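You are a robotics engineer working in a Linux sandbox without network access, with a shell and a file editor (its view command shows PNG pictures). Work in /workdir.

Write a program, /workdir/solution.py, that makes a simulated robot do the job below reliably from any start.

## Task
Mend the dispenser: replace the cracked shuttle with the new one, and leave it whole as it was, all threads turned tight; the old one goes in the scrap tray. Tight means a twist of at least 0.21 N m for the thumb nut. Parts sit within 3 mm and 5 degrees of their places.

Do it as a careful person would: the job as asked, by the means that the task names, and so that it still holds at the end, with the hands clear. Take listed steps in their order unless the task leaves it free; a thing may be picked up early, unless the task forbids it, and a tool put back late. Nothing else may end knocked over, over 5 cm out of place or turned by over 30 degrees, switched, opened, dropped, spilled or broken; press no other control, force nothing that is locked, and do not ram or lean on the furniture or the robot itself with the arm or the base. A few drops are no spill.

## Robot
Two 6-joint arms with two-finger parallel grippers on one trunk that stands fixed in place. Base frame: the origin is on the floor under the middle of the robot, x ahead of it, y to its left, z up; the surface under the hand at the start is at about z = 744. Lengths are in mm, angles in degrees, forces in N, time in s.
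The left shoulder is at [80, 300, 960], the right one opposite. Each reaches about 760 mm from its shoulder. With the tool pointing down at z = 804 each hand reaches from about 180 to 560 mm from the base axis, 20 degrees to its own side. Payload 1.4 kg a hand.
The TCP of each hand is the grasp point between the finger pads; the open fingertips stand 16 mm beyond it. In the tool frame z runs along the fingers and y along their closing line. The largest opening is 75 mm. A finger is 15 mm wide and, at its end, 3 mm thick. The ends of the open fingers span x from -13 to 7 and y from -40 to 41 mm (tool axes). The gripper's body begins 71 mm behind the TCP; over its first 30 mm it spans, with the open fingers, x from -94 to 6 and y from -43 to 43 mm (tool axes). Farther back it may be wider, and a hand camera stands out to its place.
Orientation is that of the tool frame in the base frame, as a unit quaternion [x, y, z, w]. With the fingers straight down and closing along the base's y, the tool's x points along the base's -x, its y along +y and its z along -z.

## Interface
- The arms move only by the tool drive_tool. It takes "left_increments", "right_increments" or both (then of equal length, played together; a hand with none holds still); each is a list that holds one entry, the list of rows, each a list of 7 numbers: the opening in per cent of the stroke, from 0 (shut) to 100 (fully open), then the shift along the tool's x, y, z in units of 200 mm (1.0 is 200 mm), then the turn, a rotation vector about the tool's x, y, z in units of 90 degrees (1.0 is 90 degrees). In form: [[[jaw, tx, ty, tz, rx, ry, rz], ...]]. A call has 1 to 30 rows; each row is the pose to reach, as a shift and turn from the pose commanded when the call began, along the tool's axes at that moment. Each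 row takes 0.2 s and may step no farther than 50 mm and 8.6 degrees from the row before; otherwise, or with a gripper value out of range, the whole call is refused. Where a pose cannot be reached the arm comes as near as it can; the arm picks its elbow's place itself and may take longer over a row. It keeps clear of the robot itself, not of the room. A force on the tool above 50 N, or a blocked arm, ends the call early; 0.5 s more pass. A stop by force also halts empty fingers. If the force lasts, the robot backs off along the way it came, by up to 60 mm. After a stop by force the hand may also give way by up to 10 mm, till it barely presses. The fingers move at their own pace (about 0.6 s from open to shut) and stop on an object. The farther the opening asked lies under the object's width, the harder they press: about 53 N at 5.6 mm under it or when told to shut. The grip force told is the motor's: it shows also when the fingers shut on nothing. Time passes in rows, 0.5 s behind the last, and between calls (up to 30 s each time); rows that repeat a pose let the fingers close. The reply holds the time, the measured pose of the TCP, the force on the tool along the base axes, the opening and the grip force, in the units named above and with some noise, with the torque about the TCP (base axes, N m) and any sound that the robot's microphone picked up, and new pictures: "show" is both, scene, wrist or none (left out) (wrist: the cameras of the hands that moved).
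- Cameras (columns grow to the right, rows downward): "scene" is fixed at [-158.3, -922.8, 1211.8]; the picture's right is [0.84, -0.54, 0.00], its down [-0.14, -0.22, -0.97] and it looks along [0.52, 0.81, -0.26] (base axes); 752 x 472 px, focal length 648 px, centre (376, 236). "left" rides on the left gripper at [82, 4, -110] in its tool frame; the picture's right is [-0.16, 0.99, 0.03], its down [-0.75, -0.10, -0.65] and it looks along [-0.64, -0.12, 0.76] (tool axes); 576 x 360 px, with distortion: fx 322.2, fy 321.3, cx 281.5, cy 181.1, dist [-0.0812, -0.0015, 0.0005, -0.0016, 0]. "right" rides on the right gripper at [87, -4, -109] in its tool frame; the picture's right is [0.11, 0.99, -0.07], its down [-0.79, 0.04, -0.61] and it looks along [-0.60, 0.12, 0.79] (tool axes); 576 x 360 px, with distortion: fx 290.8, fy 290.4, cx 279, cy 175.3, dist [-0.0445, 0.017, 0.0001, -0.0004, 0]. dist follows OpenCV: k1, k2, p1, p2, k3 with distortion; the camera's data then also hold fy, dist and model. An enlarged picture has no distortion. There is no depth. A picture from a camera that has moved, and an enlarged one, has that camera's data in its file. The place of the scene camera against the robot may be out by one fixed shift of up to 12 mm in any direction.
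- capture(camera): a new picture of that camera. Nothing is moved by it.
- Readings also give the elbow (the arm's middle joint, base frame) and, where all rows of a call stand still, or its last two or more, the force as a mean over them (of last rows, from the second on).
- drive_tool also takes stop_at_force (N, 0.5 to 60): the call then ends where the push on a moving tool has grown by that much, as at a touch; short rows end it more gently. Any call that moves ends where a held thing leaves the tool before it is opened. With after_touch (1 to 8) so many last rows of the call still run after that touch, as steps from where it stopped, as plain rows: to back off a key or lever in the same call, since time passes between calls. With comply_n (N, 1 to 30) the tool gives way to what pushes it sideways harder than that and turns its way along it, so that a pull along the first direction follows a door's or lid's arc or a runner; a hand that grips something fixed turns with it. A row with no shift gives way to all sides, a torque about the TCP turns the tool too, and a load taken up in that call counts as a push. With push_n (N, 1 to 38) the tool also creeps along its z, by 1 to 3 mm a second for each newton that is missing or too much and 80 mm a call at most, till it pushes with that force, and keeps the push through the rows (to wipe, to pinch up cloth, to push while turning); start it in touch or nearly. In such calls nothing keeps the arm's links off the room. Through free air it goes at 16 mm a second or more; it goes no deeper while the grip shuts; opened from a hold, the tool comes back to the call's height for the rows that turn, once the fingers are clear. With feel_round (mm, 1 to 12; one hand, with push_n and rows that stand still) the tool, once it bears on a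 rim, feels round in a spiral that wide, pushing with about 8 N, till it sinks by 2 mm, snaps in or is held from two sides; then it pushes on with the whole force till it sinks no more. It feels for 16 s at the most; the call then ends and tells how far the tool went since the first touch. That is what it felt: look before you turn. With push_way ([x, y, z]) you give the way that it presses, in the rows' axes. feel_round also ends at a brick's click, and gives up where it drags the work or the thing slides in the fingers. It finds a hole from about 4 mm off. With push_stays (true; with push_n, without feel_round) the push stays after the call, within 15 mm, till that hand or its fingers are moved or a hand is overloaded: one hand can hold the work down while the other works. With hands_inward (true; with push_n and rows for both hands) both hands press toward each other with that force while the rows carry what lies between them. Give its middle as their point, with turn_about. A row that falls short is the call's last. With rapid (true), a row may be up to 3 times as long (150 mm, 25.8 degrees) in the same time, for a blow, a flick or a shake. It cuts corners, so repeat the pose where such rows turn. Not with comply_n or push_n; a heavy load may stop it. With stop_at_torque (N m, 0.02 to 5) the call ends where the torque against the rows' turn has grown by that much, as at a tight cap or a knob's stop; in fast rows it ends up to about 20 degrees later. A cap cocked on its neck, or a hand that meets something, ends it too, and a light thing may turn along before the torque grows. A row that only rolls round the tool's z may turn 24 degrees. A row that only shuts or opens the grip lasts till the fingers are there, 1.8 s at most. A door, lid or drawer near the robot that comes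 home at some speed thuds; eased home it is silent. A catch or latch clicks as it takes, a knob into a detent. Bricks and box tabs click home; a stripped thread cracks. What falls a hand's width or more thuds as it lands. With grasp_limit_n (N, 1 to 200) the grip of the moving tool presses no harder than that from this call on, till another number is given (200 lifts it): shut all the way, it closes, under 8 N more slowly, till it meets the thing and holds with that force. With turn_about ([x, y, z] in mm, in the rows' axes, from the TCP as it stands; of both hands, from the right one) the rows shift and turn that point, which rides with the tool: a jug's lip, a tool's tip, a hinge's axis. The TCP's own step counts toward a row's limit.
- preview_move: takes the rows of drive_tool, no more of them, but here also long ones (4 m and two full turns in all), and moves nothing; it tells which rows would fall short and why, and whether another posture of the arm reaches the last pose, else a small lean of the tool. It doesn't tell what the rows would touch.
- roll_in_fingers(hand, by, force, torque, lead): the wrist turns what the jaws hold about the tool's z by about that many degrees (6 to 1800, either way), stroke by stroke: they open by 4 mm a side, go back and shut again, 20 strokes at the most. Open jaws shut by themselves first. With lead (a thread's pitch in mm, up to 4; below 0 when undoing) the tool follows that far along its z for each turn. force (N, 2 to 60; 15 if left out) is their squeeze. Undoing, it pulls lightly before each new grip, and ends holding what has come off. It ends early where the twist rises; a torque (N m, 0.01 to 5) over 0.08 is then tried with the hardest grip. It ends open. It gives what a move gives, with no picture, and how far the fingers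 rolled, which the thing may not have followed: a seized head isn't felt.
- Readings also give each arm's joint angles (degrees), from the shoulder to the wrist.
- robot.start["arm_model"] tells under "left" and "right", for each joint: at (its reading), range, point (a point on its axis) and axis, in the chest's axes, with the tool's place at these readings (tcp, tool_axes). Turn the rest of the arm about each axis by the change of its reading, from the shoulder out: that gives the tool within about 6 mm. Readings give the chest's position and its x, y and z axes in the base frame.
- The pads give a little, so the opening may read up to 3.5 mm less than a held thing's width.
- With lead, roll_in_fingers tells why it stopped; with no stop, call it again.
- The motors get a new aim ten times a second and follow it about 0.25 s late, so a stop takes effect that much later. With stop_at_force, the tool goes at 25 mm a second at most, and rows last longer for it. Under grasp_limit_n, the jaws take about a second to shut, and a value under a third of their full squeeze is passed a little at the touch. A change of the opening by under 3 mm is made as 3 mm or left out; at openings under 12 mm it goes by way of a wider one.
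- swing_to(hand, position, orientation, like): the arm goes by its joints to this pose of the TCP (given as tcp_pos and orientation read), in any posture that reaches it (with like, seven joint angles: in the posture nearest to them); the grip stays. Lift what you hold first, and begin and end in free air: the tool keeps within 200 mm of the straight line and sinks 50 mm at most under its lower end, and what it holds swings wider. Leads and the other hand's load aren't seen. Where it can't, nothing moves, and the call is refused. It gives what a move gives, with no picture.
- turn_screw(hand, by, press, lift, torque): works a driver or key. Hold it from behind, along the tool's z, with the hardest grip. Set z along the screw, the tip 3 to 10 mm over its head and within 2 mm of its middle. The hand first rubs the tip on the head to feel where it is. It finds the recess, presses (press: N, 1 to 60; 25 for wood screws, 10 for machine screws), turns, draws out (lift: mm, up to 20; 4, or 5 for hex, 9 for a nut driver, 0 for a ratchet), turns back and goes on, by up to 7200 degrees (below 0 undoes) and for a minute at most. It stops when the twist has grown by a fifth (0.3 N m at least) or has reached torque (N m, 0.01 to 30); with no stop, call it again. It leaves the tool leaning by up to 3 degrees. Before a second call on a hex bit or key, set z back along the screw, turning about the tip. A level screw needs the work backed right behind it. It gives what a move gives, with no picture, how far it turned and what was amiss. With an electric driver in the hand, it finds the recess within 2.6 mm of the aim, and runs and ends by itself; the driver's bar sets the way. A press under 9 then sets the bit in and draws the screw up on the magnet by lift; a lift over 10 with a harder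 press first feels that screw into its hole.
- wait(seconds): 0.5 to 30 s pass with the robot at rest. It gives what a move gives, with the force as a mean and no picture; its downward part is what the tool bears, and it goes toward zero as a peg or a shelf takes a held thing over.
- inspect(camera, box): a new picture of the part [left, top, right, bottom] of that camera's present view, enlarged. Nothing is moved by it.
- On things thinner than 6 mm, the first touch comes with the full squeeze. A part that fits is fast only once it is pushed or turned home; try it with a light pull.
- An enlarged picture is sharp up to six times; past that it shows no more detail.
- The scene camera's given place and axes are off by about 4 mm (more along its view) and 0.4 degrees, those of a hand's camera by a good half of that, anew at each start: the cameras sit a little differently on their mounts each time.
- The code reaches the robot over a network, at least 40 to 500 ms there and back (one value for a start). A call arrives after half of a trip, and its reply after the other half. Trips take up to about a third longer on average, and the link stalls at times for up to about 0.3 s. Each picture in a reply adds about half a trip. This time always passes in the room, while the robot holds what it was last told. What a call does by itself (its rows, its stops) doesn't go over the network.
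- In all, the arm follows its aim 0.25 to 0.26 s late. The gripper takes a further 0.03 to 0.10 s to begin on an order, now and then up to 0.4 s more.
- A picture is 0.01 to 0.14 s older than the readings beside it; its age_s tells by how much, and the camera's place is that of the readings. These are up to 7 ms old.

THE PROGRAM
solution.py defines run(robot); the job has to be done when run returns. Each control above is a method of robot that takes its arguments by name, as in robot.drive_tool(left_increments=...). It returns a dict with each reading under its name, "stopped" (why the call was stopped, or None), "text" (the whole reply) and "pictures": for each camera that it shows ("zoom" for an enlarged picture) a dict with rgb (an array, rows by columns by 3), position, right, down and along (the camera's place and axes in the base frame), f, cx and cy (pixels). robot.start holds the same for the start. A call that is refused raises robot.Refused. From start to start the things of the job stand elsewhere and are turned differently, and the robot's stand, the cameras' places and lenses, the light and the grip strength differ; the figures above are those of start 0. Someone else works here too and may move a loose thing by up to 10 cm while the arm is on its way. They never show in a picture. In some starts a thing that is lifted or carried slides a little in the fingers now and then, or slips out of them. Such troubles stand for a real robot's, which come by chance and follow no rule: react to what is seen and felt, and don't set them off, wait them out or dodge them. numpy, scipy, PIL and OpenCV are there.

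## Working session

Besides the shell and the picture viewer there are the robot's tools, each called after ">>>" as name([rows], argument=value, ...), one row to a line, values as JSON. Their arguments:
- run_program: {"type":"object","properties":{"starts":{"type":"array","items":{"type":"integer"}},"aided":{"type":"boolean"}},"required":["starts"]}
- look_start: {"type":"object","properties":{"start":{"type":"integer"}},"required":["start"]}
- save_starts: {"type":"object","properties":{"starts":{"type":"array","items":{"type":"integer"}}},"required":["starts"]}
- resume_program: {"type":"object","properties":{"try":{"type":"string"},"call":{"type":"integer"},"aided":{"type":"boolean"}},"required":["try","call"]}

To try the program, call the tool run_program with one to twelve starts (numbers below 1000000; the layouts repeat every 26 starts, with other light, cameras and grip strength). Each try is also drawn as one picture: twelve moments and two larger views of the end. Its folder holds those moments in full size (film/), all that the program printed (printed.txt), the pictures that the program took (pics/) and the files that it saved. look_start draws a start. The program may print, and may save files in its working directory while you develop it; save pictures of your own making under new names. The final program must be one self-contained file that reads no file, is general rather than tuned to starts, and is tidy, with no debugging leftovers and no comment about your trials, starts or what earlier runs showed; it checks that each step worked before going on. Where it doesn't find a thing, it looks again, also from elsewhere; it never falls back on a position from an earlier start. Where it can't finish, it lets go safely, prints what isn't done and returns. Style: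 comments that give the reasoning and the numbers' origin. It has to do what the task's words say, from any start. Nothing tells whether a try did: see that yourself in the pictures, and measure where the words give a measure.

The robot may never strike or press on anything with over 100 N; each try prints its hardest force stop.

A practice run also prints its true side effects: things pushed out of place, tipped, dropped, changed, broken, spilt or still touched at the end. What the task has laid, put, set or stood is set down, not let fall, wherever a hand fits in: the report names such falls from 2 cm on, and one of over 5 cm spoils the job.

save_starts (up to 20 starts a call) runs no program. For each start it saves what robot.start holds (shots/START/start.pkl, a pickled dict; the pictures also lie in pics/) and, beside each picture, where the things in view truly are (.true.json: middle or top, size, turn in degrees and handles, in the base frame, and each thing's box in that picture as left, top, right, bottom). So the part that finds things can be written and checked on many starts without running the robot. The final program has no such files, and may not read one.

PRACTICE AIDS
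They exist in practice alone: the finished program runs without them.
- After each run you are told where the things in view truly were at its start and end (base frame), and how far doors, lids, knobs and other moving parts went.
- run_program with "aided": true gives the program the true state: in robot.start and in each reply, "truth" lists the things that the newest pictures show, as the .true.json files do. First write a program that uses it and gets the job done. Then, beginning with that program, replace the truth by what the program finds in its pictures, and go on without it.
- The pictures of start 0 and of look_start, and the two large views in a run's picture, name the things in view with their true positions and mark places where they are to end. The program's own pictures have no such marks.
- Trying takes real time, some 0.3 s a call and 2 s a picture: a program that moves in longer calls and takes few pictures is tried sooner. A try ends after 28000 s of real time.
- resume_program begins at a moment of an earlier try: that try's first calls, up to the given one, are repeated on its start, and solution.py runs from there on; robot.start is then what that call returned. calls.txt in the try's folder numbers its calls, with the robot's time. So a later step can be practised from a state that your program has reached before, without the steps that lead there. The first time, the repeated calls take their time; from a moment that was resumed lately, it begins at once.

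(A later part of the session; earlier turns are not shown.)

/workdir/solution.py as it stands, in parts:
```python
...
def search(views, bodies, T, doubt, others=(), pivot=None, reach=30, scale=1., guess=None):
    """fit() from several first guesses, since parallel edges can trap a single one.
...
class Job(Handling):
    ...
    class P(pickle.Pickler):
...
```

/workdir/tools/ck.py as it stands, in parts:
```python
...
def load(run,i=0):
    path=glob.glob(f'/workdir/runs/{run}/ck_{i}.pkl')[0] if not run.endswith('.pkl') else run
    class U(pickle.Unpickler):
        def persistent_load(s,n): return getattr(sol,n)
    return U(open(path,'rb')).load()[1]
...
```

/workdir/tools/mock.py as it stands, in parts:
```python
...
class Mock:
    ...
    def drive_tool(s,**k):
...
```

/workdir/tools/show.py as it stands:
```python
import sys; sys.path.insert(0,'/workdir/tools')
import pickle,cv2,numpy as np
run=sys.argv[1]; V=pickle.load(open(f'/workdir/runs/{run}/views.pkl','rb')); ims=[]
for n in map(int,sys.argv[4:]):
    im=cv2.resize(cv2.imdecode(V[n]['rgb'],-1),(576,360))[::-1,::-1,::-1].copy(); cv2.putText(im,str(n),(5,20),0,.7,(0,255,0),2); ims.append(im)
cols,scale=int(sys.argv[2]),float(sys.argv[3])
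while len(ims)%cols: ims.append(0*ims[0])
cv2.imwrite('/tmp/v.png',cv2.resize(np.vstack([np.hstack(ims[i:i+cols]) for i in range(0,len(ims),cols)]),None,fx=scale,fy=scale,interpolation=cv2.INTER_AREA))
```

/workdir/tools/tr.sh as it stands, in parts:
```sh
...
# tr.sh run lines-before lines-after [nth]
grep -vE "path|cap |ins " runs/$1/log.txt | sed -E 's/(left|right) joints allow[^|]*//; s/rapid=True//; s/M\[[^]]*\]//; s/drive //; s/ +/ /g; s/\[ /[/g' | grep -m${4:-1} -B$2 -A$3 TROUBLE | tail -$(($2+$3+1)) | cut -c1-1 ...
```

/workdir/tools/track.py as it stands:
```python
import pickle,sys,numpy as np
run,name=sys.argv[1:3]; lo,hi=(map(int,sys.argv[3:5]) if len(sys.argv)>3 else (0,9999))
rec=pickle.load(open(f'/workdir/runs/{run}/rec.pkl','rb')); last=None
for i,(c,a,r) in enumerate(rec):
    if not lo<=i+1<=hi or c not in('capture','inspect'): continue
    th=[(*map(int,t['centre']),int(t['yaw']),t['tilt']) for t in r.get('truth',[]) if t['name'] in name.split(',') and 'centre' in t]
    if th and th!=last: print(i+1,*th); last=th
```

```bash
cd /workdir && F='s/rapid=True//; s/M\[[^]]*\]//; s/drive //; s/ +/ /g; s/\[ /[/g'; awk '/#328 /{p=1} /#346 /{p=0} p' runs/024_start131/log.txt | sed -E "$F" | cut -c1-200; python3 tools/track.py 024_start137 "thumb nut,top plate" 130 500 | cut -c1-200| head -40;  python3 tools/show.py 024_start131 3 1 334 335 345
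```

```text
 #328 L 8r t710.5 p[371.2,183.8,818.2] F[3.8,-2.9,-2.3] w29.9 g58.9 
 glide miss [0.96 0.64 -0.1 -0.06 0.03 0.02]
 ENTER 1.8 5 [-5.26 3.85 1.94]
 #329 L 10r t713.1 p[375.3,165.6,818.3] F[0.3,0.8,1.1] w29.9 g58.9 
 glide miss [-0.23 -0.4 -0.66 0.07 0.08 0.06]
 ENTER 1.8 12 [-3.25 11.64 2.65]
 #330 L 9r t715.6 p[380.9,156.5,816.7] F[2.2,0.9,-1.7] w29.9 g58.4 
 glide miss [0.58 -1.81 0.61 -0.32 0.14 -0.44]
 ENTER 1.8 20 [-2.86 18.33 1.45]
 #331 L 8r t717.9 p[396.4,155.1,816.8] F[1.1,-0.1,0.6] w29.9 g58.4 
 glide miss [0.19 -1.81 0.34 -0.44 0.1 -0.38]
 SLIDE 35.83 0 0.33
 #332 L 8r t720.1 p[411.6,153.3,818.4] F[1.2,0.7,-0.3] w29.9 g58.8 
 glide miss [0.75 -1.47 -1.1 -0.42 0.06 -0.38]
 SLIDE 52.42 0 0.87
 #333 L 8r t722.4 p[427.1,151.6,819.1] F[4.8,-2.3,-1.3] w29.9 g58.9 
 glide miss [1.01 -1.26 -1.66 -0.46 0.17 -0.53]
 SLIDE 69.0 0 1.11
 #334 cap right
 look right 0.79 res [-1.11 2.65 0.08 -1.4 0.55 -2.15] moved [2.81 2.15]
 #335 cap left
 look left 0.79 res [2.42 0.03 -1.6 0.59 2.03 -0.02] moved [3.3 0.02]
 refine new shuttle 0.66 [0.42 -3.19 0.95 -0.56 0. -0. ]
 #336 L 6r t725.1 p[431.8,152.1,816.2] F[0.0,0.0,-0.3] w29.9 g57.9 
 glide miss [1.06 -2.25 0.14 -0.5 0.04 -0.45]
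 SLIDE 71.0 0 1.23
 #337 R 11r t727.9 p[513.9,106.1,815.4] F[4.9,3.9,-2.5] w48.8 g58.6 
 glide miss [-1.2 -1.08 -1.5 0.32 0.22 0.85]
 #338 R 2r t729.2 p[513.0,106.7,814.4] F[0.8,1.1,-0.6] w63.7 g0.0 
 #339 R 4r t730.7 p[506.3,63.3,832.2] F[4.7,2.5,0.2] w63.7 g0.0 
 path 2 0.99 [19.43 645.79 38.57 467.8 ] 1.35 0
 #340 R 22r t736.0 p[239.1,-389.2,1022.2] F[1.9,-1.1,1.9] w63.7 g0.0 
 #341 L 8r t738.2 p[444.4,151.1,815.1] F[0.1,-1.3,0.4] w29.9 g58.9 
 glide miss [4.64 -2.71 0.82 -0.47 -0.75 -0.56]
 SLIDE 88.0 0 4.84
 #342 L 10r t740.9 p[451.4,151.3,815.7] F[-0.8,0.0,0.4] w29.9 g58.6 
 glide miss [1.47 -3.33 -0.23 -0.59 -0.5 -0.85]
 #343 L 2r t742.1 p[450.7,152.0,814.7] F[1.2,-0.2,1.0] w49.0 g0.0 
 #344 L 3r t743.4 p[443.7,151.7,851.7] F[2.6,-0.4,-0.9] w49.0 g0.1 
 #345 cap left
 look left 0.81 res [0.76 -0.31 -2.94 0.61 0.11 0.1 ] moved [0.77 0.1 ]
 refine new shuttle 0.84 [-0.12 -4.4 -0.33 0.45 0. -0.11]
 HOME -6.88
 TROUBLE fitting the new shuttle the new shuttle isn't home
 EXCHANGE 1.0 right 1 66 0
 path 2 1.0 [19.23 207.28 17.86 201.92] 0.02 0
130 (537, 143, 901, -91, 0) (537, 175, 907, -155, 0) (537, 116, 907, 178, 0)
140 (537, 143, 901, -91, 0) (537, 175, 907, -155, 0) (537, 117, 907, 178, 0)
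150 (537, 144, 916, -91, 0) (537, 176, 921, -154, 0) (537, 117, 922, 179, 0)
155 (537, 144, 917, -91, 0) (537, 176, 922, -155, 0) (537, 117, 922, 179, 0)
160 (537, 144, 916, -91, 0) (537, 176, 922, -155, 0) (537, 117, 922, 179, 0)
167 (537, 143, 901, -91, 0) (537, 175, 907, -154, 0) (537, 116, 907, 179, 0)
258 (537, 144, 917, -91, 0) (536, 176, 923, -154, 0) (536, 117, 923, 179, 0)
261 (537, 144, 917, -91, 0) (537, 176, 923, -155, 0) (537, 118, 923, 178, 0)
265 (537, 144, 917, -91, 0) (537, 176, 923, -155, 0) (537, 117, 923, 178, 0)
275 (537, 144, 901, -91, 0) (537, 176, 907, -155, 0) (537, 117, 907, 178, 0)
364 (537, 144, 916, -91, 0) (-196, -46, 11, -122, 90) (536, 119, 922, 172, 0)
369 (537, 144, 917, -91, 0) (-688, -824, 11, -122, 90) (536, 120, 923, 172, 0)
387 (537, 144, 901, -91, 0) (-688, -824, 11, -122, 90) (537, 119, 907, 172, 0)
419 (537, 144, 915, -91, 0) (-688, -824, 11, -122, 90) (536, 119, 921, 172, 0)
421 (538, 144, 916, -91, 1) (-688, -824, 11, -122, 90) (537, 119, 922, 172, 1)
425 (538, 143, 916, -91, 1) (-688, -824, 11, -122, 90) (537, 119, 922, 172, 1)
434 (538, 143, 916, -91, 1) (-688, -824, 11, -122, 90) (537, 118, 922, 172, 1)
445 (537, 143, 918, -91, 1) (-688, -824, 11, -122, 90) (537, 118, 923, 172, 1)
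455 (537, 142, 918, -91, 1) (-688, -824, 11, -122, 90) (537, 118, 923, 173, 1)
465 (536, 144, 901, -91, 0) (-688, -824, 11, -122, 90) (536, 119, 907, 172, 0)
```

View /tmp/v.png

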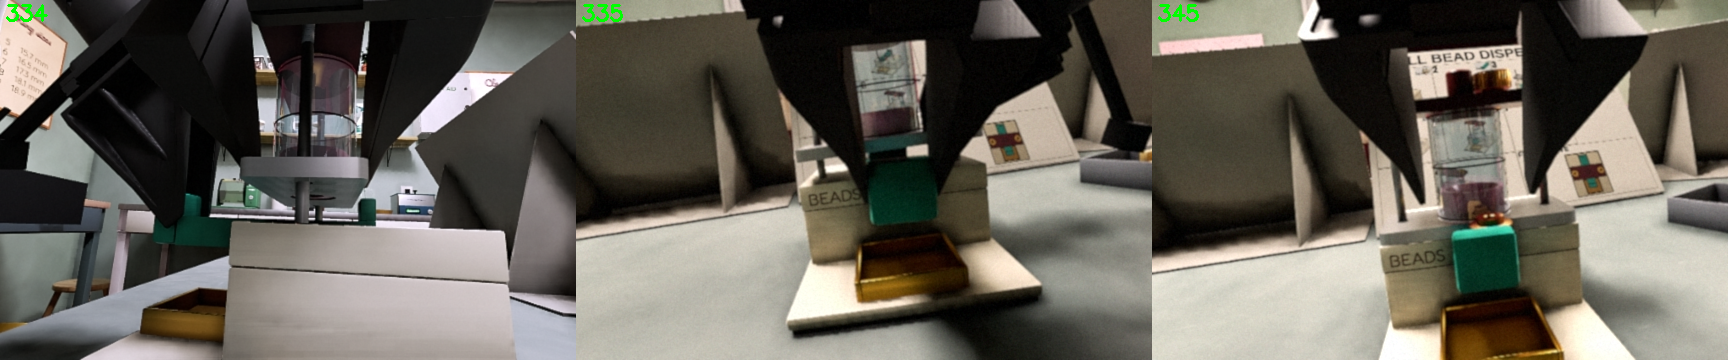

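```bash
cd /workdir && python3 - <<'E'
import pickle
for run,lo,hi in (('024_start131',318,346),('024_start137',275,366)):
    rec=pickle.load(open(f'/workdir/runs/{run}/rec.pkl','rb'))
    print(run)
    for i,(c,a,r) in enumerate(rec):
        if lo<=i+1<=hi:
            s=[l for l in r['text'].split('\n') if 'sound' in l or 'thud' in l or 'heard' in l]
            th=[(*map(int,t['centre']),t['tilt']) for t in r.get('truth',[]) if t['name'] in ('thumb nut','top plate') and 'centre' in t] if c=='capture' else []
            if s or th: print(i+1,c,a.get('camera'),s,th)
E
```

```text
024_start131
318 capture right [] [(511, 147, 901, 1), (515, 175, 906, 1), (509, 124, 907, 1)]
321 capture left [] [(511, 147, 901, 1), (515, 175, 906, 1), (509, 124, 907, 1)]
323 capture right [] [(511, 147, 901, 1), (515, 175, 906, 1), (509, 124, 907, 1)]
334 capture right [] [(511, 147, 901, 1), (515, 175, 906, 1), (509, 124, 907, 1)]
335 capture left [] [(511, 147, 901, 1), (515, 175, 906, 1), (509, 124, 907, 1)]
345 capture left [] [(511, 147, 885, 0), (475, 145, 808, 180), (510, 126, 890, 0)]
024_start137
275 capture scene [] [(537, 144, 901, 0), (537, 176, 907, 0), (537, 117, 907, 0)]
279 capture left [] [(537, 144, 901, 0), (537, 176, 907, 0), (537, 117, 907, 0)]
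281 capture left [] [(537, 144, 901, 0), (537, 176, 907, 0), (537, 117, 907, 0)]
283 capture left [] [(537, 144, 901, 0), (537, 176, 907, 0), (537, 117, 907, 0)]
285 capture left [] [(537, 144, 901, 0), (537, 176, 907, 0), (537, 117, 907, 0)]
288 capture left [] [(537, 144, 901, 0), (537, 176, 907, 0), (537, 117, 907, 0)]
292 capture left [] [(537, 144, 901, 0), (537, 176, 907, 0), (537, 117, 907, 0)]
294 capture scene [] [(537, 144, 901, 0), (537, 176, 907, 0), (537, 117, 907, 0)]
297 capture left [] [(537, 144, 901, 0), (537, 176, 907, 0), (537, 117, 907, 0)]
299 capture left [] [(537, 144, 901, 0), (537, 176, 907, 0), (537, 117, 907, 0)]
301 capture left [] [(537, 144, 901, 0), (537, 176, 907, 0), (537, 117, 907, 0)]
303 capture left [] [(537, 144, 901, 0), (537, 176, 907, 0), (537, 117, 907, 0)]
306 capture left [] [(537, 144, 901, 0), (537, 176, 907, 0), (537, 117, 907, 0)]
310 capture left [] [(537, 144, 901, 0), (537, 176, 907, 0), (537, 117, 907, 0)]
320 capture left [] [(537, 144, 901, 0), (537, 176, 907, 0), (537, 117, 907, 0)]
322 capture left [] [(537, 144, 901, 0), (537, 176, 907, 0), (537, 117, 907, 0)]
324 capture left [] [(537, 144, 901, 0), (537, 176, 907, 0), (537, 117, 907, 0)]
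326 capture left [] [(537, 144, 901, 0), (537, 176, 907, 0), (537, 117, 907, 0)]
329 capture left [] [(537, 144, 901, 0), (537, 176, 907, 0), (537, 117, 907, 0)]
345 capture right [] [(537, 144, 901, 0), (537, 176, 907, 0), (537, 117, 907, 0)]
348 capture right [] [(537, 144, 901, 0), (537, 176, 907, 0), (537, 117, 907, 0)]
353 capture right [] [(537, 144, 901, 0), (537, 176, 907, 0), (537, 117, 907, 0)]
355 capture left [] [(537, 144, 901, 0), (537, 176, 907, 0), (537, 117, 907, 0)]
358 capture left [] [(537, 144, 901, 0), (537, 176, 907, 0), (537, 117, 907, 0)]
361 capture left [] [(537, 144, 901, 0), (537, 176, 907, 0), (537, 117, 907, 0)]
362 drive_tool None ['heard: thud, thud'] []
364 capture left [] [(537, 144, 916, 0), (-196, -46, 11, 90), (536, 119, 922, 0)]
```

```bash
cd /workdir && F='s/rapid=True//; s/M\[[^]]*\]//; s/drive //; s/ +/ /g; s/\[ /[/g'; awk '/#354 /{p=1} /#365 /{p=0} p' runs/024_start137/log.txt | sed -E "$F" | cut -c1-200;  python3 tools/show.py 024_start137 3 1 358 361 364; cat runs/024_start137/calls.txt | sed -n 355,368p | cut -c1-150; ls runs/024_start137/film; python3 - <<'E'
import pickle
rec=pickle.load(open(f'/workdir/runs/024_start137/rec.pkl','rb'))
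import numpy as np
np.set_printoptions(precision=1,suppress=True,linewidth=200)
for n in (360,362):
    c,a,r=rec[n-1]; rows=np.array(a['left_increments'][0]); print(n,{k:v for k,v in a.items() if 'incr' not in k}); print(rows*[1,200,200,200,90,90,90])
E
```

```text
 #354 L 14r t711.9 p[529.9,235.2,842.9] F[-10.9,-3.9,0.9] w68.2 g0.2 
 #355 cap left
 look left 0.87 res [-3.85 1.96 0.24 0.44 -0.39 1.16] moved [2.87 1.15]
 #356 L 1r t713.0 p[533.5,222.6,839.0] F[4.9,3.1,-1.2] w68.2 g0.0 
 #357 L 9r t715.4 p[535.8,184.8,824.0] F[3.1,1.1,-1.1] w68.2 g0.1 
 glide miss [0.7 0.14 -0.7 0.07 -0.11 0.19]
 #358 cap left
 look left 0.88 res [-3.2 3.17 -1.09 0.59 0.14 0.67] moved [4.01 0.68]
 #359 L 6r t717.4 p[535.8,184.3,823.7] F[-2.8,-0.8,0.6] w68.2 g0.0 
 glide miss [0.23 -0.57 -2. 0.15 0.09 0.16]
 #360 L 1r t718.9 p[536.1,183.7,823.9] F[-0.92,0.08,0.16] w53.8 g59.2 
 #361 cap left
 look left 0.87 res [-3.21 3.92 -0.88 0.43 0.07 0.52] moved [4.73 0.52]
 #362 L 11r t721.9 p[536.4,185.2,832.1] F[5.4,0.9,-3.3] w53.8 g58.9 heard: thud, thud
 glide miss [-0.36 -1.48 8.42 -0.88 0.37 0.16]
 LIFT 1.5 9.08 6.0
 #363 L 7r t724.0 p[535.9,183.6,840.7] F[7.3,2.6,-4.3] w53.8 g58.7 
 glide miss [-0.04 0.09 -0.17 -0.22 0.3 0.2 ]
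 LIFT 2.64 0.01 6.0
 #364 cap left
 look left 0.87 res [-3.7 3.43 -1.77 0.57 -0.05 0.79] moved [4.63 0.79]
355 712.0 s capture
356 713.0 s drive_tool
357 715.4 s drive_tool
358 715.5 s capture
359 717.4 s drive_tool
360 718.9 s drive_tool
361 719.0 s capture
362 721.9 s drive_tool
363 724.0 s drive_tool
364 724.1 s capture
365 726.0 s drive_tool
366 727.8 s drive_tool
367 729.7 s drive_tool
368 731.5 s drive_tool
00_0s.png
01_29s.png
02_89s.png
03_124s.png
04_163s.png
05_234s.png
06_294s.png
07_406s.png
08_515s.png
09_598s.png
10_821s.png
11_901s.png
360 {'rapid': True}
[[ 0.  0. -0.  0.  0.  0. -0.]]
362 {'rapid': True}
[[  0.   -6.3  -2.5   2.    0.4   0.5   0.1]
 [  0.   -6.    3.8  -7.4  -0.6  -1.3   0.3]
 [  0.  -14.5  -1.7  -1.5   0.3  -0.    0.4]
 [  0.  -14.3   4.8 -10.9  -0.7  -1.9   0.6]
 [  0.  -22.8  -0.8  -4.9   0.2  -0.6   0.6]
 [  0.  -22.6   5.7 -14.5  -0.8  -2.4   0.8]
 [  0.  -26.5   0.1  -7.2   0.1  -1.    0.7]
 [  0.  -23.2   4.8 -13.3  -0.6  -2.2   0.8]
 [  0.  -25.9   1.   -8.4  -0.   -1.2   0.8]
 [  0.  -23.9   3.9 -12.1  -0.5  -1.9   0.8]
 [  0.  -24.7   2.7 -10.5  -0.3  -1.6   0.8]]
```

View /tmp/v.png

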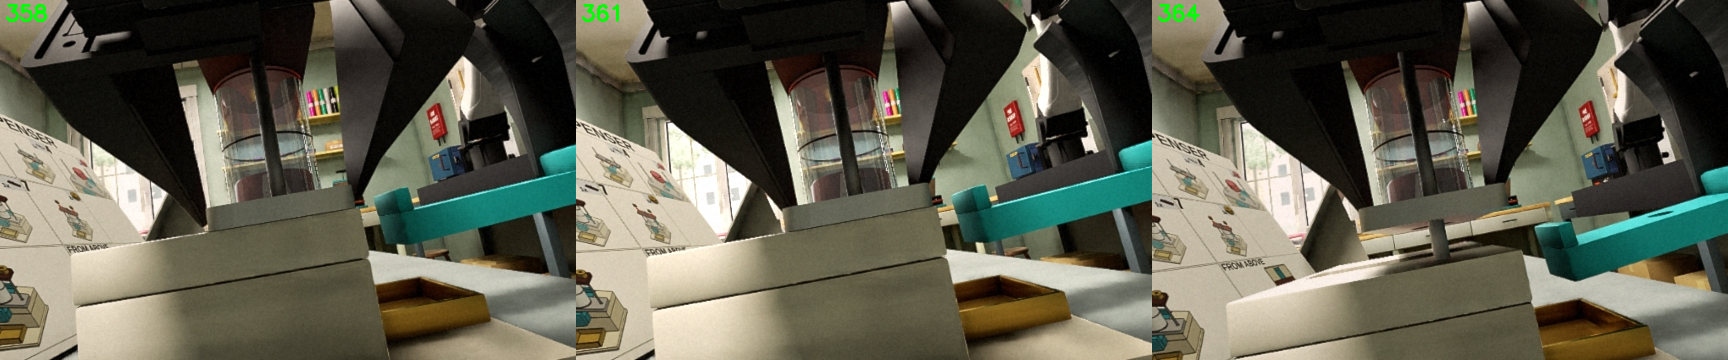

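```bash
cd /workdir && python3 - <<'E'
import pickle
rec=pickle.load(open(f'/workdir/runs/024_start137/rec.pkl','rb'))
rows=[[float(x) for x in r] for r in rec[361][1]['left_increments'][0]]
open('/tmp/replay_tpl.py','w').write(f'''
ROWS={rows}
def show(robot,tag):
    r=robot.capture(camera='left')
    print(tag,r['time_s'],r['left_tcp_pos'],[(t['name'],t['centre'],t['yaw'],t['tilt']) for t in r['truth'] if 'centre' in t and any(k in t['name'] for k in ('nut','plate','hopper','base'))])
def run(robot):
    show(robot,'before')
    r=robot.drive_tool(left_increments=[ROWS[:NROWS]],rapid=True)
    print([l for l in r['text'].split('\\n') if 'heard' in l])
    for k in range(4): show(robot,k)
''')
E
(echo "NROWS=11"; cat /tmp/replay_tpl.py) > solution.py; grep -n "def park" -B2 -A32 lib/i_nuts.py
```

```text
162-        return heading
163-
164:    def park(self):
165-        scene = self.scene
166-        scene.see_load(scene.look(self.arm), self.nut)
167-        heading = self.carry(BERTH * self.rod)
168-        scene.set_down(self.nut, self.upright_at(scene.at(BERTH * self.rod, 0, NUT_SEAT)[:3, 3], heading), 11, 28 * UP)
169-        self.nut.put(self.nut.where(), scene.top)
170-        scene.see(self.arm, self.nut)
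171-
172-    def upright_at(self, point, heading):
173-        """The held nut's pose when it stands at a point, with the hand at a heading."""
174-        return upright(point, heading + math.copysign(90, self.nut.local[1, 0]))
175-
176-    def fetch(self):
177-        scene, nut = self.scene, self.nut
178-        if not nut.known():
179-            scene.seek(nut)
180-            scene.stand_by(scene.other(self.arm))
181-        room, point = scene.room(self.arm, nut), nut.where()[:3, 3]
182-        if point[2] > scene.at(z=NUT_SEAT - 10)[2, 3]:
183-            grasp = nut_grasp(self.handy(point), self.tilt)
184-        else:
185-            grasp = max((nut_grasp(heading, tilt) for tilt in (25, 12, 37, 47) for heading in range(0, 360, 10)),
186-                        key=lambda g: room.merit([shift(*point + z * UP) @ g for z in (4, 30)], nut.width + 13))
187-        nut.put(upright(point, bearing(grasp[:3, 1])), nut.carrier)  # it is round, so it counts as held along its x
188-        scene.take(self.arm, nut, inv(nut.where()) @ shift(*point) @ grasp, 13, 28 * UP)
189-
190-    def set_on_rod(self):
191-        """The nut drops 6 mm onto the rod if it comes down within a millimetre of it; else it stays on top."""
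192-        scene, arm = self.scene, self.arm
193-        heading = self.carry(self.rod)
194-
195-        def over(height, aside=0 * UP):
196-            top = scene.at(self.rod, 0, ROD_TOP)[:3, 3]
```

>>> resume_program(try="024_start137", call=361, aided=true)

```text
start 137: the program crashed; ended at 719 s after 1 calls; force stops 0; side effects: mend shuttle is still touched; mend guide is still touched; picture: runs/025_start137/film.png
truly, at the start (base frame, mm): dispenser base middle [532.0, 144.0, 824.0], turned -91.0 degrees; shuttle middle [482.0, -33.0, 754.0], turned -140.0 degrees; guide plate middle [537.0, 144.0, 812.0], turned -91.0 degrees; pink hopper cone middle [537.0, 144.0, 822.0], turned -91.0 degrees; hopper tube middle [537.0, 144.0, 853.0], turned -91.0 degrees; top plate middle [537.0, 144.0, 901.0], turned -91.0 degrees; thumb nut middle [539.0, 196.0, 907.0], turned -91.0 degrees; thumb nut middle [536.0, 91.0, 907.0], turned -91.0 degrees; cracked shuttle middle [541.0, 144.0, 806.0], turned -91.0 degrees; scrap tray top [514.0, -184.0, 741.0], turned -102.0 degrees; scrap tray middle [514.0, -184.0, 752.0], turned -102.0 degrees; folded pink t-shirt middle [482.0, -597.0, 768.0], turned -89.0 degrees; folded pink t-shirt middle [486.0, -605.0, 748.0], turned -92.0 degrees; kit leaflet middle [766.0, -482.0, 876.0], turned 103.0 degrees
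truly, at the end (base frame, mm): dispenser base middle [531.0, 144.0, 824.0], turned -91.0 degrees; shuttle middle [409.0, 142.0, 807.0], turned -90.0 degrees; guide plate middle [537.0, 144.0, 812.0], turned -92.0 degrees; pink hopper cone middle [537.0, 144.0, 822.0], turned -92.0 degrees; hopper tube middle [537.0, 144.0, 853.0], turned -92.0 degrees; top plate middle [537.0, 144.0, 901.0], turned -91.0 degrees; thumb nut middle [537.0, 176.0, 907.0], turned -155.0 degrees; thumb nut middle [537.0, 117.0, 907.0], turned 178.0 degrees; cracked shuttle middle [517.0, -182.0, 757.0], turned -113.0 degrees; scrap tray top [514.0, -184.0, 741.0], turned -102.0 degrees; dispenser leaflet middle [810.0, -18.0, 876.0], turned -91.0 degrees; spinner leaflet middle [817.0, 422.0, 876.0], turned 89.0 degrees; scrap tray middle [514.0, -184.0, 752.0], turned -102.0 degrees
Traceback (most recent call last):
  File "solution.py", line 8, in run
    show(robot,'before')
    ~~~~^^^^^^^^^^^^^^^^
  File "solution.py", line 6, in show
    print(tag,r['time_s'],r['left_tcp_pos'],[(t['name'],t['centre'],t['yaw'],t['tilt']) for t in r['truth'] if 'centre' in t and any(k in t['name'] for k in ('nut','plate','hopper','base'))])
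              ~^^^^^^^^^^
KeyError: 'time_s'
```

```bash
cd /workdir && sed -i "s/r\['time_s'\],r\['left_tcp_pos'\],//" /tmp/replay_tpl.py && (echo "NROWS=11"; cat /tmp/replay_tpl.py) > solution.py
```

```text
(no output)
```

>>> resume_program(try="024_start137", call=361, aided=true)

```text
start 137: the program ran to its end; ended at 722 s after 6 calls; force stops 0; side effects: mend shuttle is still touched; mend guide is still touched; picture: runs/026_start137/film.png
truly, at the start (base frame, mm): dispenser base middle [532.0, 144.0, 824.0], turned -91.0 degrees; shuttle middle [482.0, -33.0, 754.0], turned -140.0 degrees; guide plate middle [537.0, 144.0, 812.0], turned -91.0 degrees; pink hopper cone middle [537.0, 144.0, 822.0], turned -91.0 degrees; hopper tube middle [537.0, 144.0, 853.0], turned -91.0 degrees; top plate middle [537.0, 144.0, 901.0], turned -91.0 degrees; thumb nut middle [539.0, 196.0, 907.0], turned -91.0 degrees; thumb nut middle [536.0, 91.0, 907.0], turned -91.0 degrees; cracked shuttle middle [541.0, 144.0, 806.0], turned -91.0 degrees; scrap tray top [514.0, -184.0, 741.0], turned -102.0 degrees; scrap tray middle [514.0, -184.0, 752.0], turned -102.0 degrees; folded pink t-shirt middle [482.0, -597.0, 768.0], turned -89.0 degrees; folded pink t-shirt middle [486.0, -605.0, 748.0], turned -92.0 degrees; kit leaflet middle [766.0, -482.0, 876.0], turned 103.0 degrees
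truly, at the end (base frame, mm): dispenser base middle [531.0, 144.0, 824.0], turned -91.0 degrees; shuttle middle [409.0, 142.0, 807.0], turned -90.0 degrees; guide plate middle [536.0, 144.0, 820.0], turned -92.0 degrees; pink hopper cone middle [537.0, 144.0, 830.0], turned -92.0 degrees; hopper tube middle [537.0, 144.0, 861.0], turned -92.0 degrees; top plate middle [537.0, 143.0, 908.0], turned -92.0 degrees; thumb nut middle [537.0, 175.0, 914.0], turned -155.0 degrees; thumb nut middle [536.0, 116.0, 913.0], turned 178.0 degrees; cracked shuttle middle [517.0, -182.0, 757.0], turned -113.0 degrees; scrap tray top [514.0, -184.0, 741.0], turned -102.0 degrees; dispenser leaflet middle [810.0, -18.0, 876.0], turned -91.0 degrees; spinner leaflet middle [817.0, 422.0, 876.0], turned 89.0 degrees; scrap tray middle [514.0, -184.0, 752.0], turned -102.0 degrees
before [('dispenser base', [531.0, 144.0, 824.0], -91.0, 0), ('guide plate', [537.0, 144.0, 812.0], -92.0, 0), ('pink hopper cone', [537.0, 144.0, 822.0], -92.0, 0), ('hopper tube', [537.0, 144.0, 853.0], -92.0, 0), ('top plate', [537.0, 144.0, 901.0], -91.0, 0), ('thumb nut', [537.0, 176.0, 907.0], -155.0, 0), ('thumb nut', [537.0, 117.0, 907.0], 178.0, 0)]
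[]
0 [('dispenser base', [531.0, 144.0, 824.0], -91.0, 0), ('guide plate', [536.0, 144.0, 820.0], -92.0, 1), ('pink hopper cone', [537.0, 144.0, 830.0], -92.0, 1), ('hopper tube', [537.0, 144.0, 861.0], -92.0, 1), ('top plate', [537.0, 143.0, 908.0], -92.0, 1), ('thumb nut', [537.0, 175.0, 914.0], -155.0, 1), ('thumb nut', [536.0, 116.0, 913.0], 178.0, 1)]
1 [('dispenser base', [531.0, 144.0, 824.0], -91.0, 0), ('guide plate', [536.0, 144.0, 820.0], -92.0, 1), ('pink hopper cone', [537.0, 144.0, 830.0], -92.0, 1), ('hopper tube', [537.0, 144.0, 861.0], -92.0, 1), ('top plate', [537.0, 143.0, 908.0], -92.0, 1), ('thumb nut', [537.0, 175.0, 914.0], -155.0, 1), ('thumb nut', [536.0, 116.0, 913.0], 178.0, 1)]
2 [('dispenser base', [531.0, 144.0, 824.0], -91.0, 0), ('guide plate', [536.0, 144.0, 820.0], -92.0, 1), ('pink hopper cone', [537.0, 144.0, 830.0], -92.0, 1), ('hopper tube', [537.0, 144.0, 861.0], -92.0, 1), ('top plate', [537.0, 143.0, 908.0], -92.0, 1), ('thumb nut', [537.0, 175.0, 914.0], -155.0, 1), ('thumb nut', [536.0, 116.0, 913.0], 178.0, 1)]
3 [('dispenser base', [531.0, 144.0, 824.0], -91.0, 0), ('guide plate', [536.0, 144.0, 820.0], -92.0, 1), ('pink hopper cone', [537.0, 144.0, 830.0], -92.0, 1), ('hopper tube', [537.0, 144.0, 861.0], -92.0, 1), ('top plate', [537.0, 143.0, 908.0], -92.0, 1), ('thumb nut', [537.0, 175.0, 914.0], -155.0, 1), ('thumb nut', [536.0, 116.0, 913.0], 178.0, 1)]
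```

```bash
cd /workdir && cat > tools/jumps.py <<'E'
import pickle,glob,sys,re,numpy as np
tot=0
for f in sorted(glob.glob(f'/workdir/runs/{sys.argv[1]}/rec.pkl')):
    try: rec=pickle.load(open(f,'rb')); L=open(f.replace('rec.pkl','log.txt')).read()
    except Exception: continue
    a=re.search(r'CHECKPOINT 2 call (\d+)',L); b=re.search(r'CHECKPOINT 4 call (\d+)',L)
    if not a or 'CHECKPOINT 0' not in L: continue
    lo,hi=int(a[1]),int(b[1]) if b else 9999; last=None; tot+=1
    for i,(c,_,r) in enumerate(rec):
        if not lo<=i+1<=hi or c!='capture': continue
        d=[t for t in r.get('truth',[]) if 'centre' in t]; N=[t for t in d if t['name']=='thumb nut']; P=[t for t in d if t['name']=='top plate']
        if len(N)<2 or not P: continue
        cur=np.array([[*(np.array(n['centre'])-P[0]['centre']),n['yaw']-P[0]['yaw']] for n in N])
        if last is not None and (np.abs(cur-last[1])>[3.5,3.5,3.5,4]).any() and cur[:,2].min()+last[1][:,2].min()>-1000 and last[1][:,2].min()>-5:
            print(f.split('/')[-2],last[0],i+1,last[1].astype(int).tolist(),(cur-last[1]).astype(int).tolist())
        last=i+1,cur
print(tot)
E
python3 tools/jumps.py '0*'
python3 - <<'E'
s=open('/tmp/replay_tpl.py').read().split('def show')[0]
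open('/workdir/solution.py','w').write(s+'''
import numpy as np, time
from scipy.spatial.transform import Rotation as R
def M(r):
    T=np.eye(4); T[:3,:3]=R.from_rotvec(np.array(r[4:])*90,degrees=True).as_matrix(); T[:3,3]=np.array(r[1:4])*200; return T
def row(T): return [0.,*map(float,T[:3,3]/200),*map(float,R.from_matrix(T[:3,:3]).as_rotvec(degrees=True)/90)]
def nuts(robot):
    return np.array([[*t['centre'],t['yaw'],t['tilt']] for t in robot.capture(camera='scene')['truth'] if 'centre' in t and t['name'] in ('thumb nut','top plate','guide plate')])
def run(robot):
    up=[list(np.array(r)*1.3) for r in ROWS]; last=None
    for k in range(24):
        for j in range(4):
            r=robot.drive_tool(left_increments=[up+up[::-1][1:]+[[0.]*7]*3],rapid=True)
            if 'heard' in r['text'] or r['stopped']: print(k,j,r['stopped'],[l for l in r['text'].split('\\n') if 'heard' in l])
        n=nuts(robot)
        if last is None or n.shape!=last.shape or np.abs(n-last).max()>2.5: print(k,n.astype(int).tolist()); last=n
''')
E
```

```text
020_start108 250 263 [[-5, 27, 5, 121], [7, -27, 5, 123]] [[0, 1, 0, -3], [200, 19, -158, -100]]
022_start123 252 257 [[-1, 28, 7, 147], [1, -24, 5, 70]] [[-207, -282, -757, -260], [35, 58, -10, -58]]
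024_start131 335 345 [[4, 28, 5, 75], [-2, -23, 6, 77]] [[-40, -30, -82, -108], [1, 2, -1, -7]]
024_start135 153 161 [[22, 15, 5, 276], [-18, -14, 5, 274]] [[-1, -3, 0, -5], [0, 0, 0, 0]]
024_start137 361 364 [[0, 32, 6, -64], [0, -27, 6, 269]] [[-733, -222, -911, 33], [-1, 2, 0, -6]]
47
```

>>> resume_program(try="024_start137", call=361, aided=true)

```text
start 137: the program ran to its end; ended at 1239 s after 120 calls; force stops 0; side effects: mend shuttle is still touched; mend guide is still touched; picture: runs/027_start137/film.png
truly, at the start (base frame, mm): dispenser base middle [532.0, 144.0, 824.0], turned -91.0 degrees; shuttle middle [482.0, -33.0, 754.0], turned -140.0 degrees; guide plate middle [537.0, 144.0, 812.0], turned -91.0 degrees; pink hopper cone middle [537.0, 144.0, 822.0], turned -91.0 degrees; hopper tube middle [537.0, 144.0, 853.0], turned -91.0 degrees; top plate middle [537.0, 144.0, 901.0], turned -91.0 degrees; thumb nut middle [539.0, 196.0, 907.0], turned -91.0 degrees; thumb nut middle [536.0, 91.0, 907.0], turned -91.0 degrees; cracked shuttle middle [541.0, 144.0, 806.0], turned -91.0 degrees; scrap tray top [514.0, -184.0, 741.0], turned -102.0 degrees; scrap tray middle [514.0, -184.0, 752.0], turned -102.0 degrees; folded pink t-shirt middle [482.0, -597.0, 768.0], turned -89.0 degrees; folded pink t-shirt middle [486.0, -605.0, 748.0], turned -92.0 degrees; kit leaflet middle [766.0, -482.0, 876.0], turned 103.0 degrees
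truly, at the end (base frame, mm): dispenser base middle [531.0, 144.0, 824.0], turned -91.0 degrees; shuttle middle [407.0, 142.0, 803.0], turned -89.0 degrees; guide plate middle [536.0, 144.0, 812.0], turned -91.0 degrees; pink hopper cone middle [536.0, 144.0, 822.0], turned -91.0 degrees; hopper tube middle [536.0, 143.0, 853.0], turned -92.0 degrees; top plate middle [537.0, 143.0, 901.0], turned -91.0 degrees; thumb nut middle [495.0, -112.0, 751.0], turned 51.0 degrees; thumb nut middle [524.0, 121.0, 907.0], turned 165.0 degrees; cracked shuttle middle [517.0, -183.0, 757.0], turned -113.0 degrees; scrap tray top [514.0, -187.0, 741.0], turned -102.0 degrees; dispenser leaflet middle [810.0, -18.0, 876.0], turned -91.0 degrees; spinner leaflet middle [817.0, 422.0, 876.0], turned 89.0 degrees; scrap tray middle [514.0, -187.0, 752.0], turned -102.0 degrees
0 [[536, 144, 812, -92, 0], [536, 144, 901, -91, 0], [536, 176, 907, -154, 0], [536, 117, 907, 179, 0]]
1 [[537, 144, 812, -91, 0], [537, 144, 901, -91, 0], [537, 176, 907, -154, 0], [537, 119, 907, 174, 0]]
2 [[536, 144, 812, -91, 0], [537, 143, 901, -91, 0], [495, -112, 751, 51, 90], [536, 121, 907, 167, 0]]
6 [[536, 144, 812, -91, 0], [536, 144, 901, -91, 0], [495, -112, 751, 51, 90], [533, 121, 907, 168, 0]]
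13 [[536, 144, 812, -91, 0], [537, 144, 901, -91, 0], [495, -112, 751, 51, 90], [529, 121, 907, 167, 0]]
19 [[536, 144, 812, -91, 0], [536, 144, 901, -91, 0], [495, -112, 751, 51, 90], [526, 121, 907, 166, 0]]
```

```bash
cd /workdir && python3 - <<'E'
s=open('/workdir/solution.py').read()
open('/tmp/probe_tremor.py','w').write(s)
s=s.replace("up=[list(np.array(r)*1.3) for r in ROWS]","up=[list(np.array(ROWS[-1])*1.45*k/8) for k in range(1,9)]+[list(np.array(ROWS[-1])*1.45)]*2")
open('/workdir/solution.py','w').write(s)
E
grep -n "def glide" -A42 lib/d_arm.py; sed -n 1,32p lib/d_arm.py
```

```text
147:    def glide(self, goal, step=8., force=None, point=None, tremor=0.9):
148-        """Move with a tremor that fades at the end. Returns the shift that is still missing."""
149-        postures = self.line(self.pressing(goal, force, point), step)
150-        fading = np.arange(tremor, 0.35 * min(tremor, 1), -0.15 * min(tremor, 1))[1:]
151-        sizes = np.r_[[tremor] * len(postures), fading, 0]
152-        postures += postures[-1:] * (len(fading) + 1)
153-        self.play([q + TREMOR * size * (-1) ** (len(sizes) - k) for k, (q, size) in enumerate(zip(postures, sizes))])
154-        log('  glide miss', offset(self.where(), goal))  #DBG
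155-        return (goal - self.where())[:3, 3]
156-
157-    def settle(self, goal, tolerance=1.5):
158-        """Glide to a pose in free air, and trim the command until the readings show it reached."""
159-        for tremor in (0.9, 0.9, 1.15, 1.3):
160-            if norm(self.glide(goal, 10., tremor=tremor)) < tolerance:
161-                return
162-            self.trim = np.clip(self.trim + 0.65 * (self.angles_for(goal) - self.angles()), -1.5, 1.5)
163-        if norm((goal - self.where())[:3, 3]) > tolerance + 4.5:
164-            raise Trouble(f"the {self.side} hand does not get to its aim")
165-
166-    def grip(self, opening):
167-        self.opening = opening
168-        self.play([self.linkage.angles(self.commanded)])
169-
170-    def release(self, opening):
171-        """Stop pressing first, or the hand would jump as the fingers open."""
172-        with contextlib.suppress(Trouble):
173-            self.play([self.angles()] * 2, [self.opening, opening])
174-        if self.width() < opening - 5:
175-            self.grip(opening)
176-
177-    def leave(self):
178-        if self.way_out is not None:
179-            way, self.way_out = self.way_out, None
180-            self.move(shift(*way) @ self.where())
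181-
182-    def holds(self, width):
183-        """Whether the fingers are shut on something this wide. The pads give by up to 3.5 mm."""
184-        return self.opening == 0 and width - 6 < self.width() < width + 2.5
185-
186-    def twist(self, point):
187-        """Torque on the tool about the upright through a point (N m, anticlockwise from above)."""
188-        force, torque = (self.link.state[self.side + key] for key in ("_ft_force", "_ft_torque"))
189-        return torque[2] + np.cross(self.where()[:3, 3] - point, force)[2] / 1000
# ---------------------------------------------------------------------------
# An arm with its hand and camera
# ---------------------------------------------------------------------------

STROKE = 75.
# A finger's outline as its own camera sees it (tool axes, y counted from the pad): up the outer
# edge, over the tip and down the pad's far edge.
FINGER = np.array([[6, 19.85, -42], [5.95, 7.45, -12.4], [5.85, 2.6, 15], [5, 0.15, 15.15],
                   [-5, 0, 14.8], [-17.15, 0, 1.3], [-34.6, 1.2, -17.9], [-53, 2.2, -39.9]])
# The same finger as convex blocks, each between two cross-sections (z, far x, thickness).
FINGER_SECTIONS = [(15.5, -5, 2.7), (-12.4, -30, 7.5), (-40, -54, 20), (-54, -97, 25), (-72, -97, 27)]
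# A finger as balls (x, y from the pad, z, radius); likewise the gripper's body, its motor and the camera's stalk.
FINGER_BALLS = np.array([(x, r, z, r) for z, r, xs in [
    (14, 1.5, (4.5, -3.5)), (8, 2, (4, -9)), (1, 2.5, (3.5, -5, -14.5)), (-12, 3.7, (2, -12, -26)),
    (-26, 6.5, (-1, -18, -35)), (-42, 10, (-4, -25, -46)), (-60, 12, (-6, -30, -52, -72))] for x in xs]
    + [(-91, 18, -58, 7)])
BODY_BALLS = np.array([(x, y, -86, 16) for x in (-9, -44, -79) for y in (-40, -13, 13, 40)]
                      + [(-44, 0, -125, 30), (-44, 0, -160, 32)] + [(x, 0, -128, 12) for x in (10, 35, 60)], float)
CAMERA_BALL = np.array([0., 0., -12., 18.])  # in the camera's own axes
# The corner of the fingertip that is lowest when the hand is tilted.
TIP = np.array([6., 0., 15.5])
PADS = np.array([0., 0., 8.])  # where they bear on what the fingertips hold
# Degrees that a joint yields for each N mm, from its lag against the torque reading (80 and 10 N m/rad).
SOFTNESS = np.degrees(1 / np.array([80e3, 80e3, 80e3, 10e3, 10e3, 10e3]))
# Friction holds a joint up to half a degree off its command. A tremor of twice that frees it.
TREMOR = np.array([0.9, 1., -1.4, 1., 1., 1.])
UP = np.array([0., 0., 1.])


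def hand_at(point, heading, tilt):
    """The tool pose that has the fingertip's lowest corner at a point."""
    R = hand_axes(heading, tilt)
```

>>> resume_program(try="024_start137", call=361, aided=true)

```text
start 137: the program ran to its end; ended at 1200 s after 120 calls; force stops 0; side effects: mend nut on the floor; mend shuttle is still touched; mend guide is still touched; picture: runs/028_start137/film.png
truly, at the start (base frame, mm): dispenser base middle [532.0, 144.0, 824.0], turned -91.0 degrees; shuttle middle [482.0, -33.0, 754.0], turned -140.0 degrees; guide plate middle [537.0, 144.0, 812.0], turned -91.0 degrees; pink hopper cone middle [537.0, 144.0, 822.0], turned -91.0 degrees; hopper tube middle [537.0, 144.0, 853.0], turned -91.0 degrees; top plate middle [537.0, 144.0, 901.0], turned -91.0 degrees; thumb nut middle [539.0, 196.0, 907.0], turned -91.0 degrees; thumb nut middle [536.0, 91.0, 907.0], turned -91.0 degrees; cracked shuttle middle [541.0, 144.0, 806.0], turned -91.0 degrees; scrap tray top [514.0, -184.0, 741.0], turned -102.0 degrees; scrap tray middle [514.0, -184.0, 752.0], turned -102.0 degrees; folded pink t-shirt middle [482.0, -597.0, 768.0], turned -89.0 degrees; folded pink t-shirt middle [486.0, -605.0, 748.0], turned -92.0 degrees; kit leaflet middle [766.0, -482.0, 876.0], turned 103.0 degrees
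truly, at the end (base frame, mm): dispenser base middle [531.0, 144.0, 824.0], turned -91.0 degrees; shuttle middle [407.0, 142.0, 804.0], turned -89.0 degrees; guide plate middle [536.0, 144.0, 812.0], turned -91.0 degrees; pink hopper cone middle [536.0, 144.0, 822.0], turned -91.0 degrees; hopper tube middle [537.0, 145.0, 854.0], turned -92.0 degrees; top plate middle [536.0, 144.0, 901.0], turned -91.0 degrees; thumb nut middle [535.0, 118.0, 907.0], turned 174.0 degrees; cracked shuttle middle [517.0, -182.0, 757.0], turned -113.0 degrees; scrap tray top [514.0, -184.0, 741.0], turned -102.0 degrees; dispenser leaflet middle [810.0, -18.0, 876.0], turned -91.0 degrees; spinner leaflet middle [817.0, 422.0, 876.0], turned 89.0 degrees; scrap tray middle [514.0, -184.0, 752.0], turned -102.0 degrees
0 [[536, 144, 812, -92, 0], [537, 144, 901, -91, 0], [536, 176, 907, -154, 0], [536, 117, 907, 179, 0]]
17 2 None ['heard: thud']
17 3 None ['heard: thud, thud']
17 [[536, 144, 812, -91, 0], [537, 144, 901, -91, 0], [-337, 613, 11, 118, 90], [536, 119, 907, 174, 0]]
18 [[536, 144, 812, -91, 0], [536, 144, 901, -92, 0], [-345, 627, 11, -62, 90], [535, 118, 907, 174, 0]]
```

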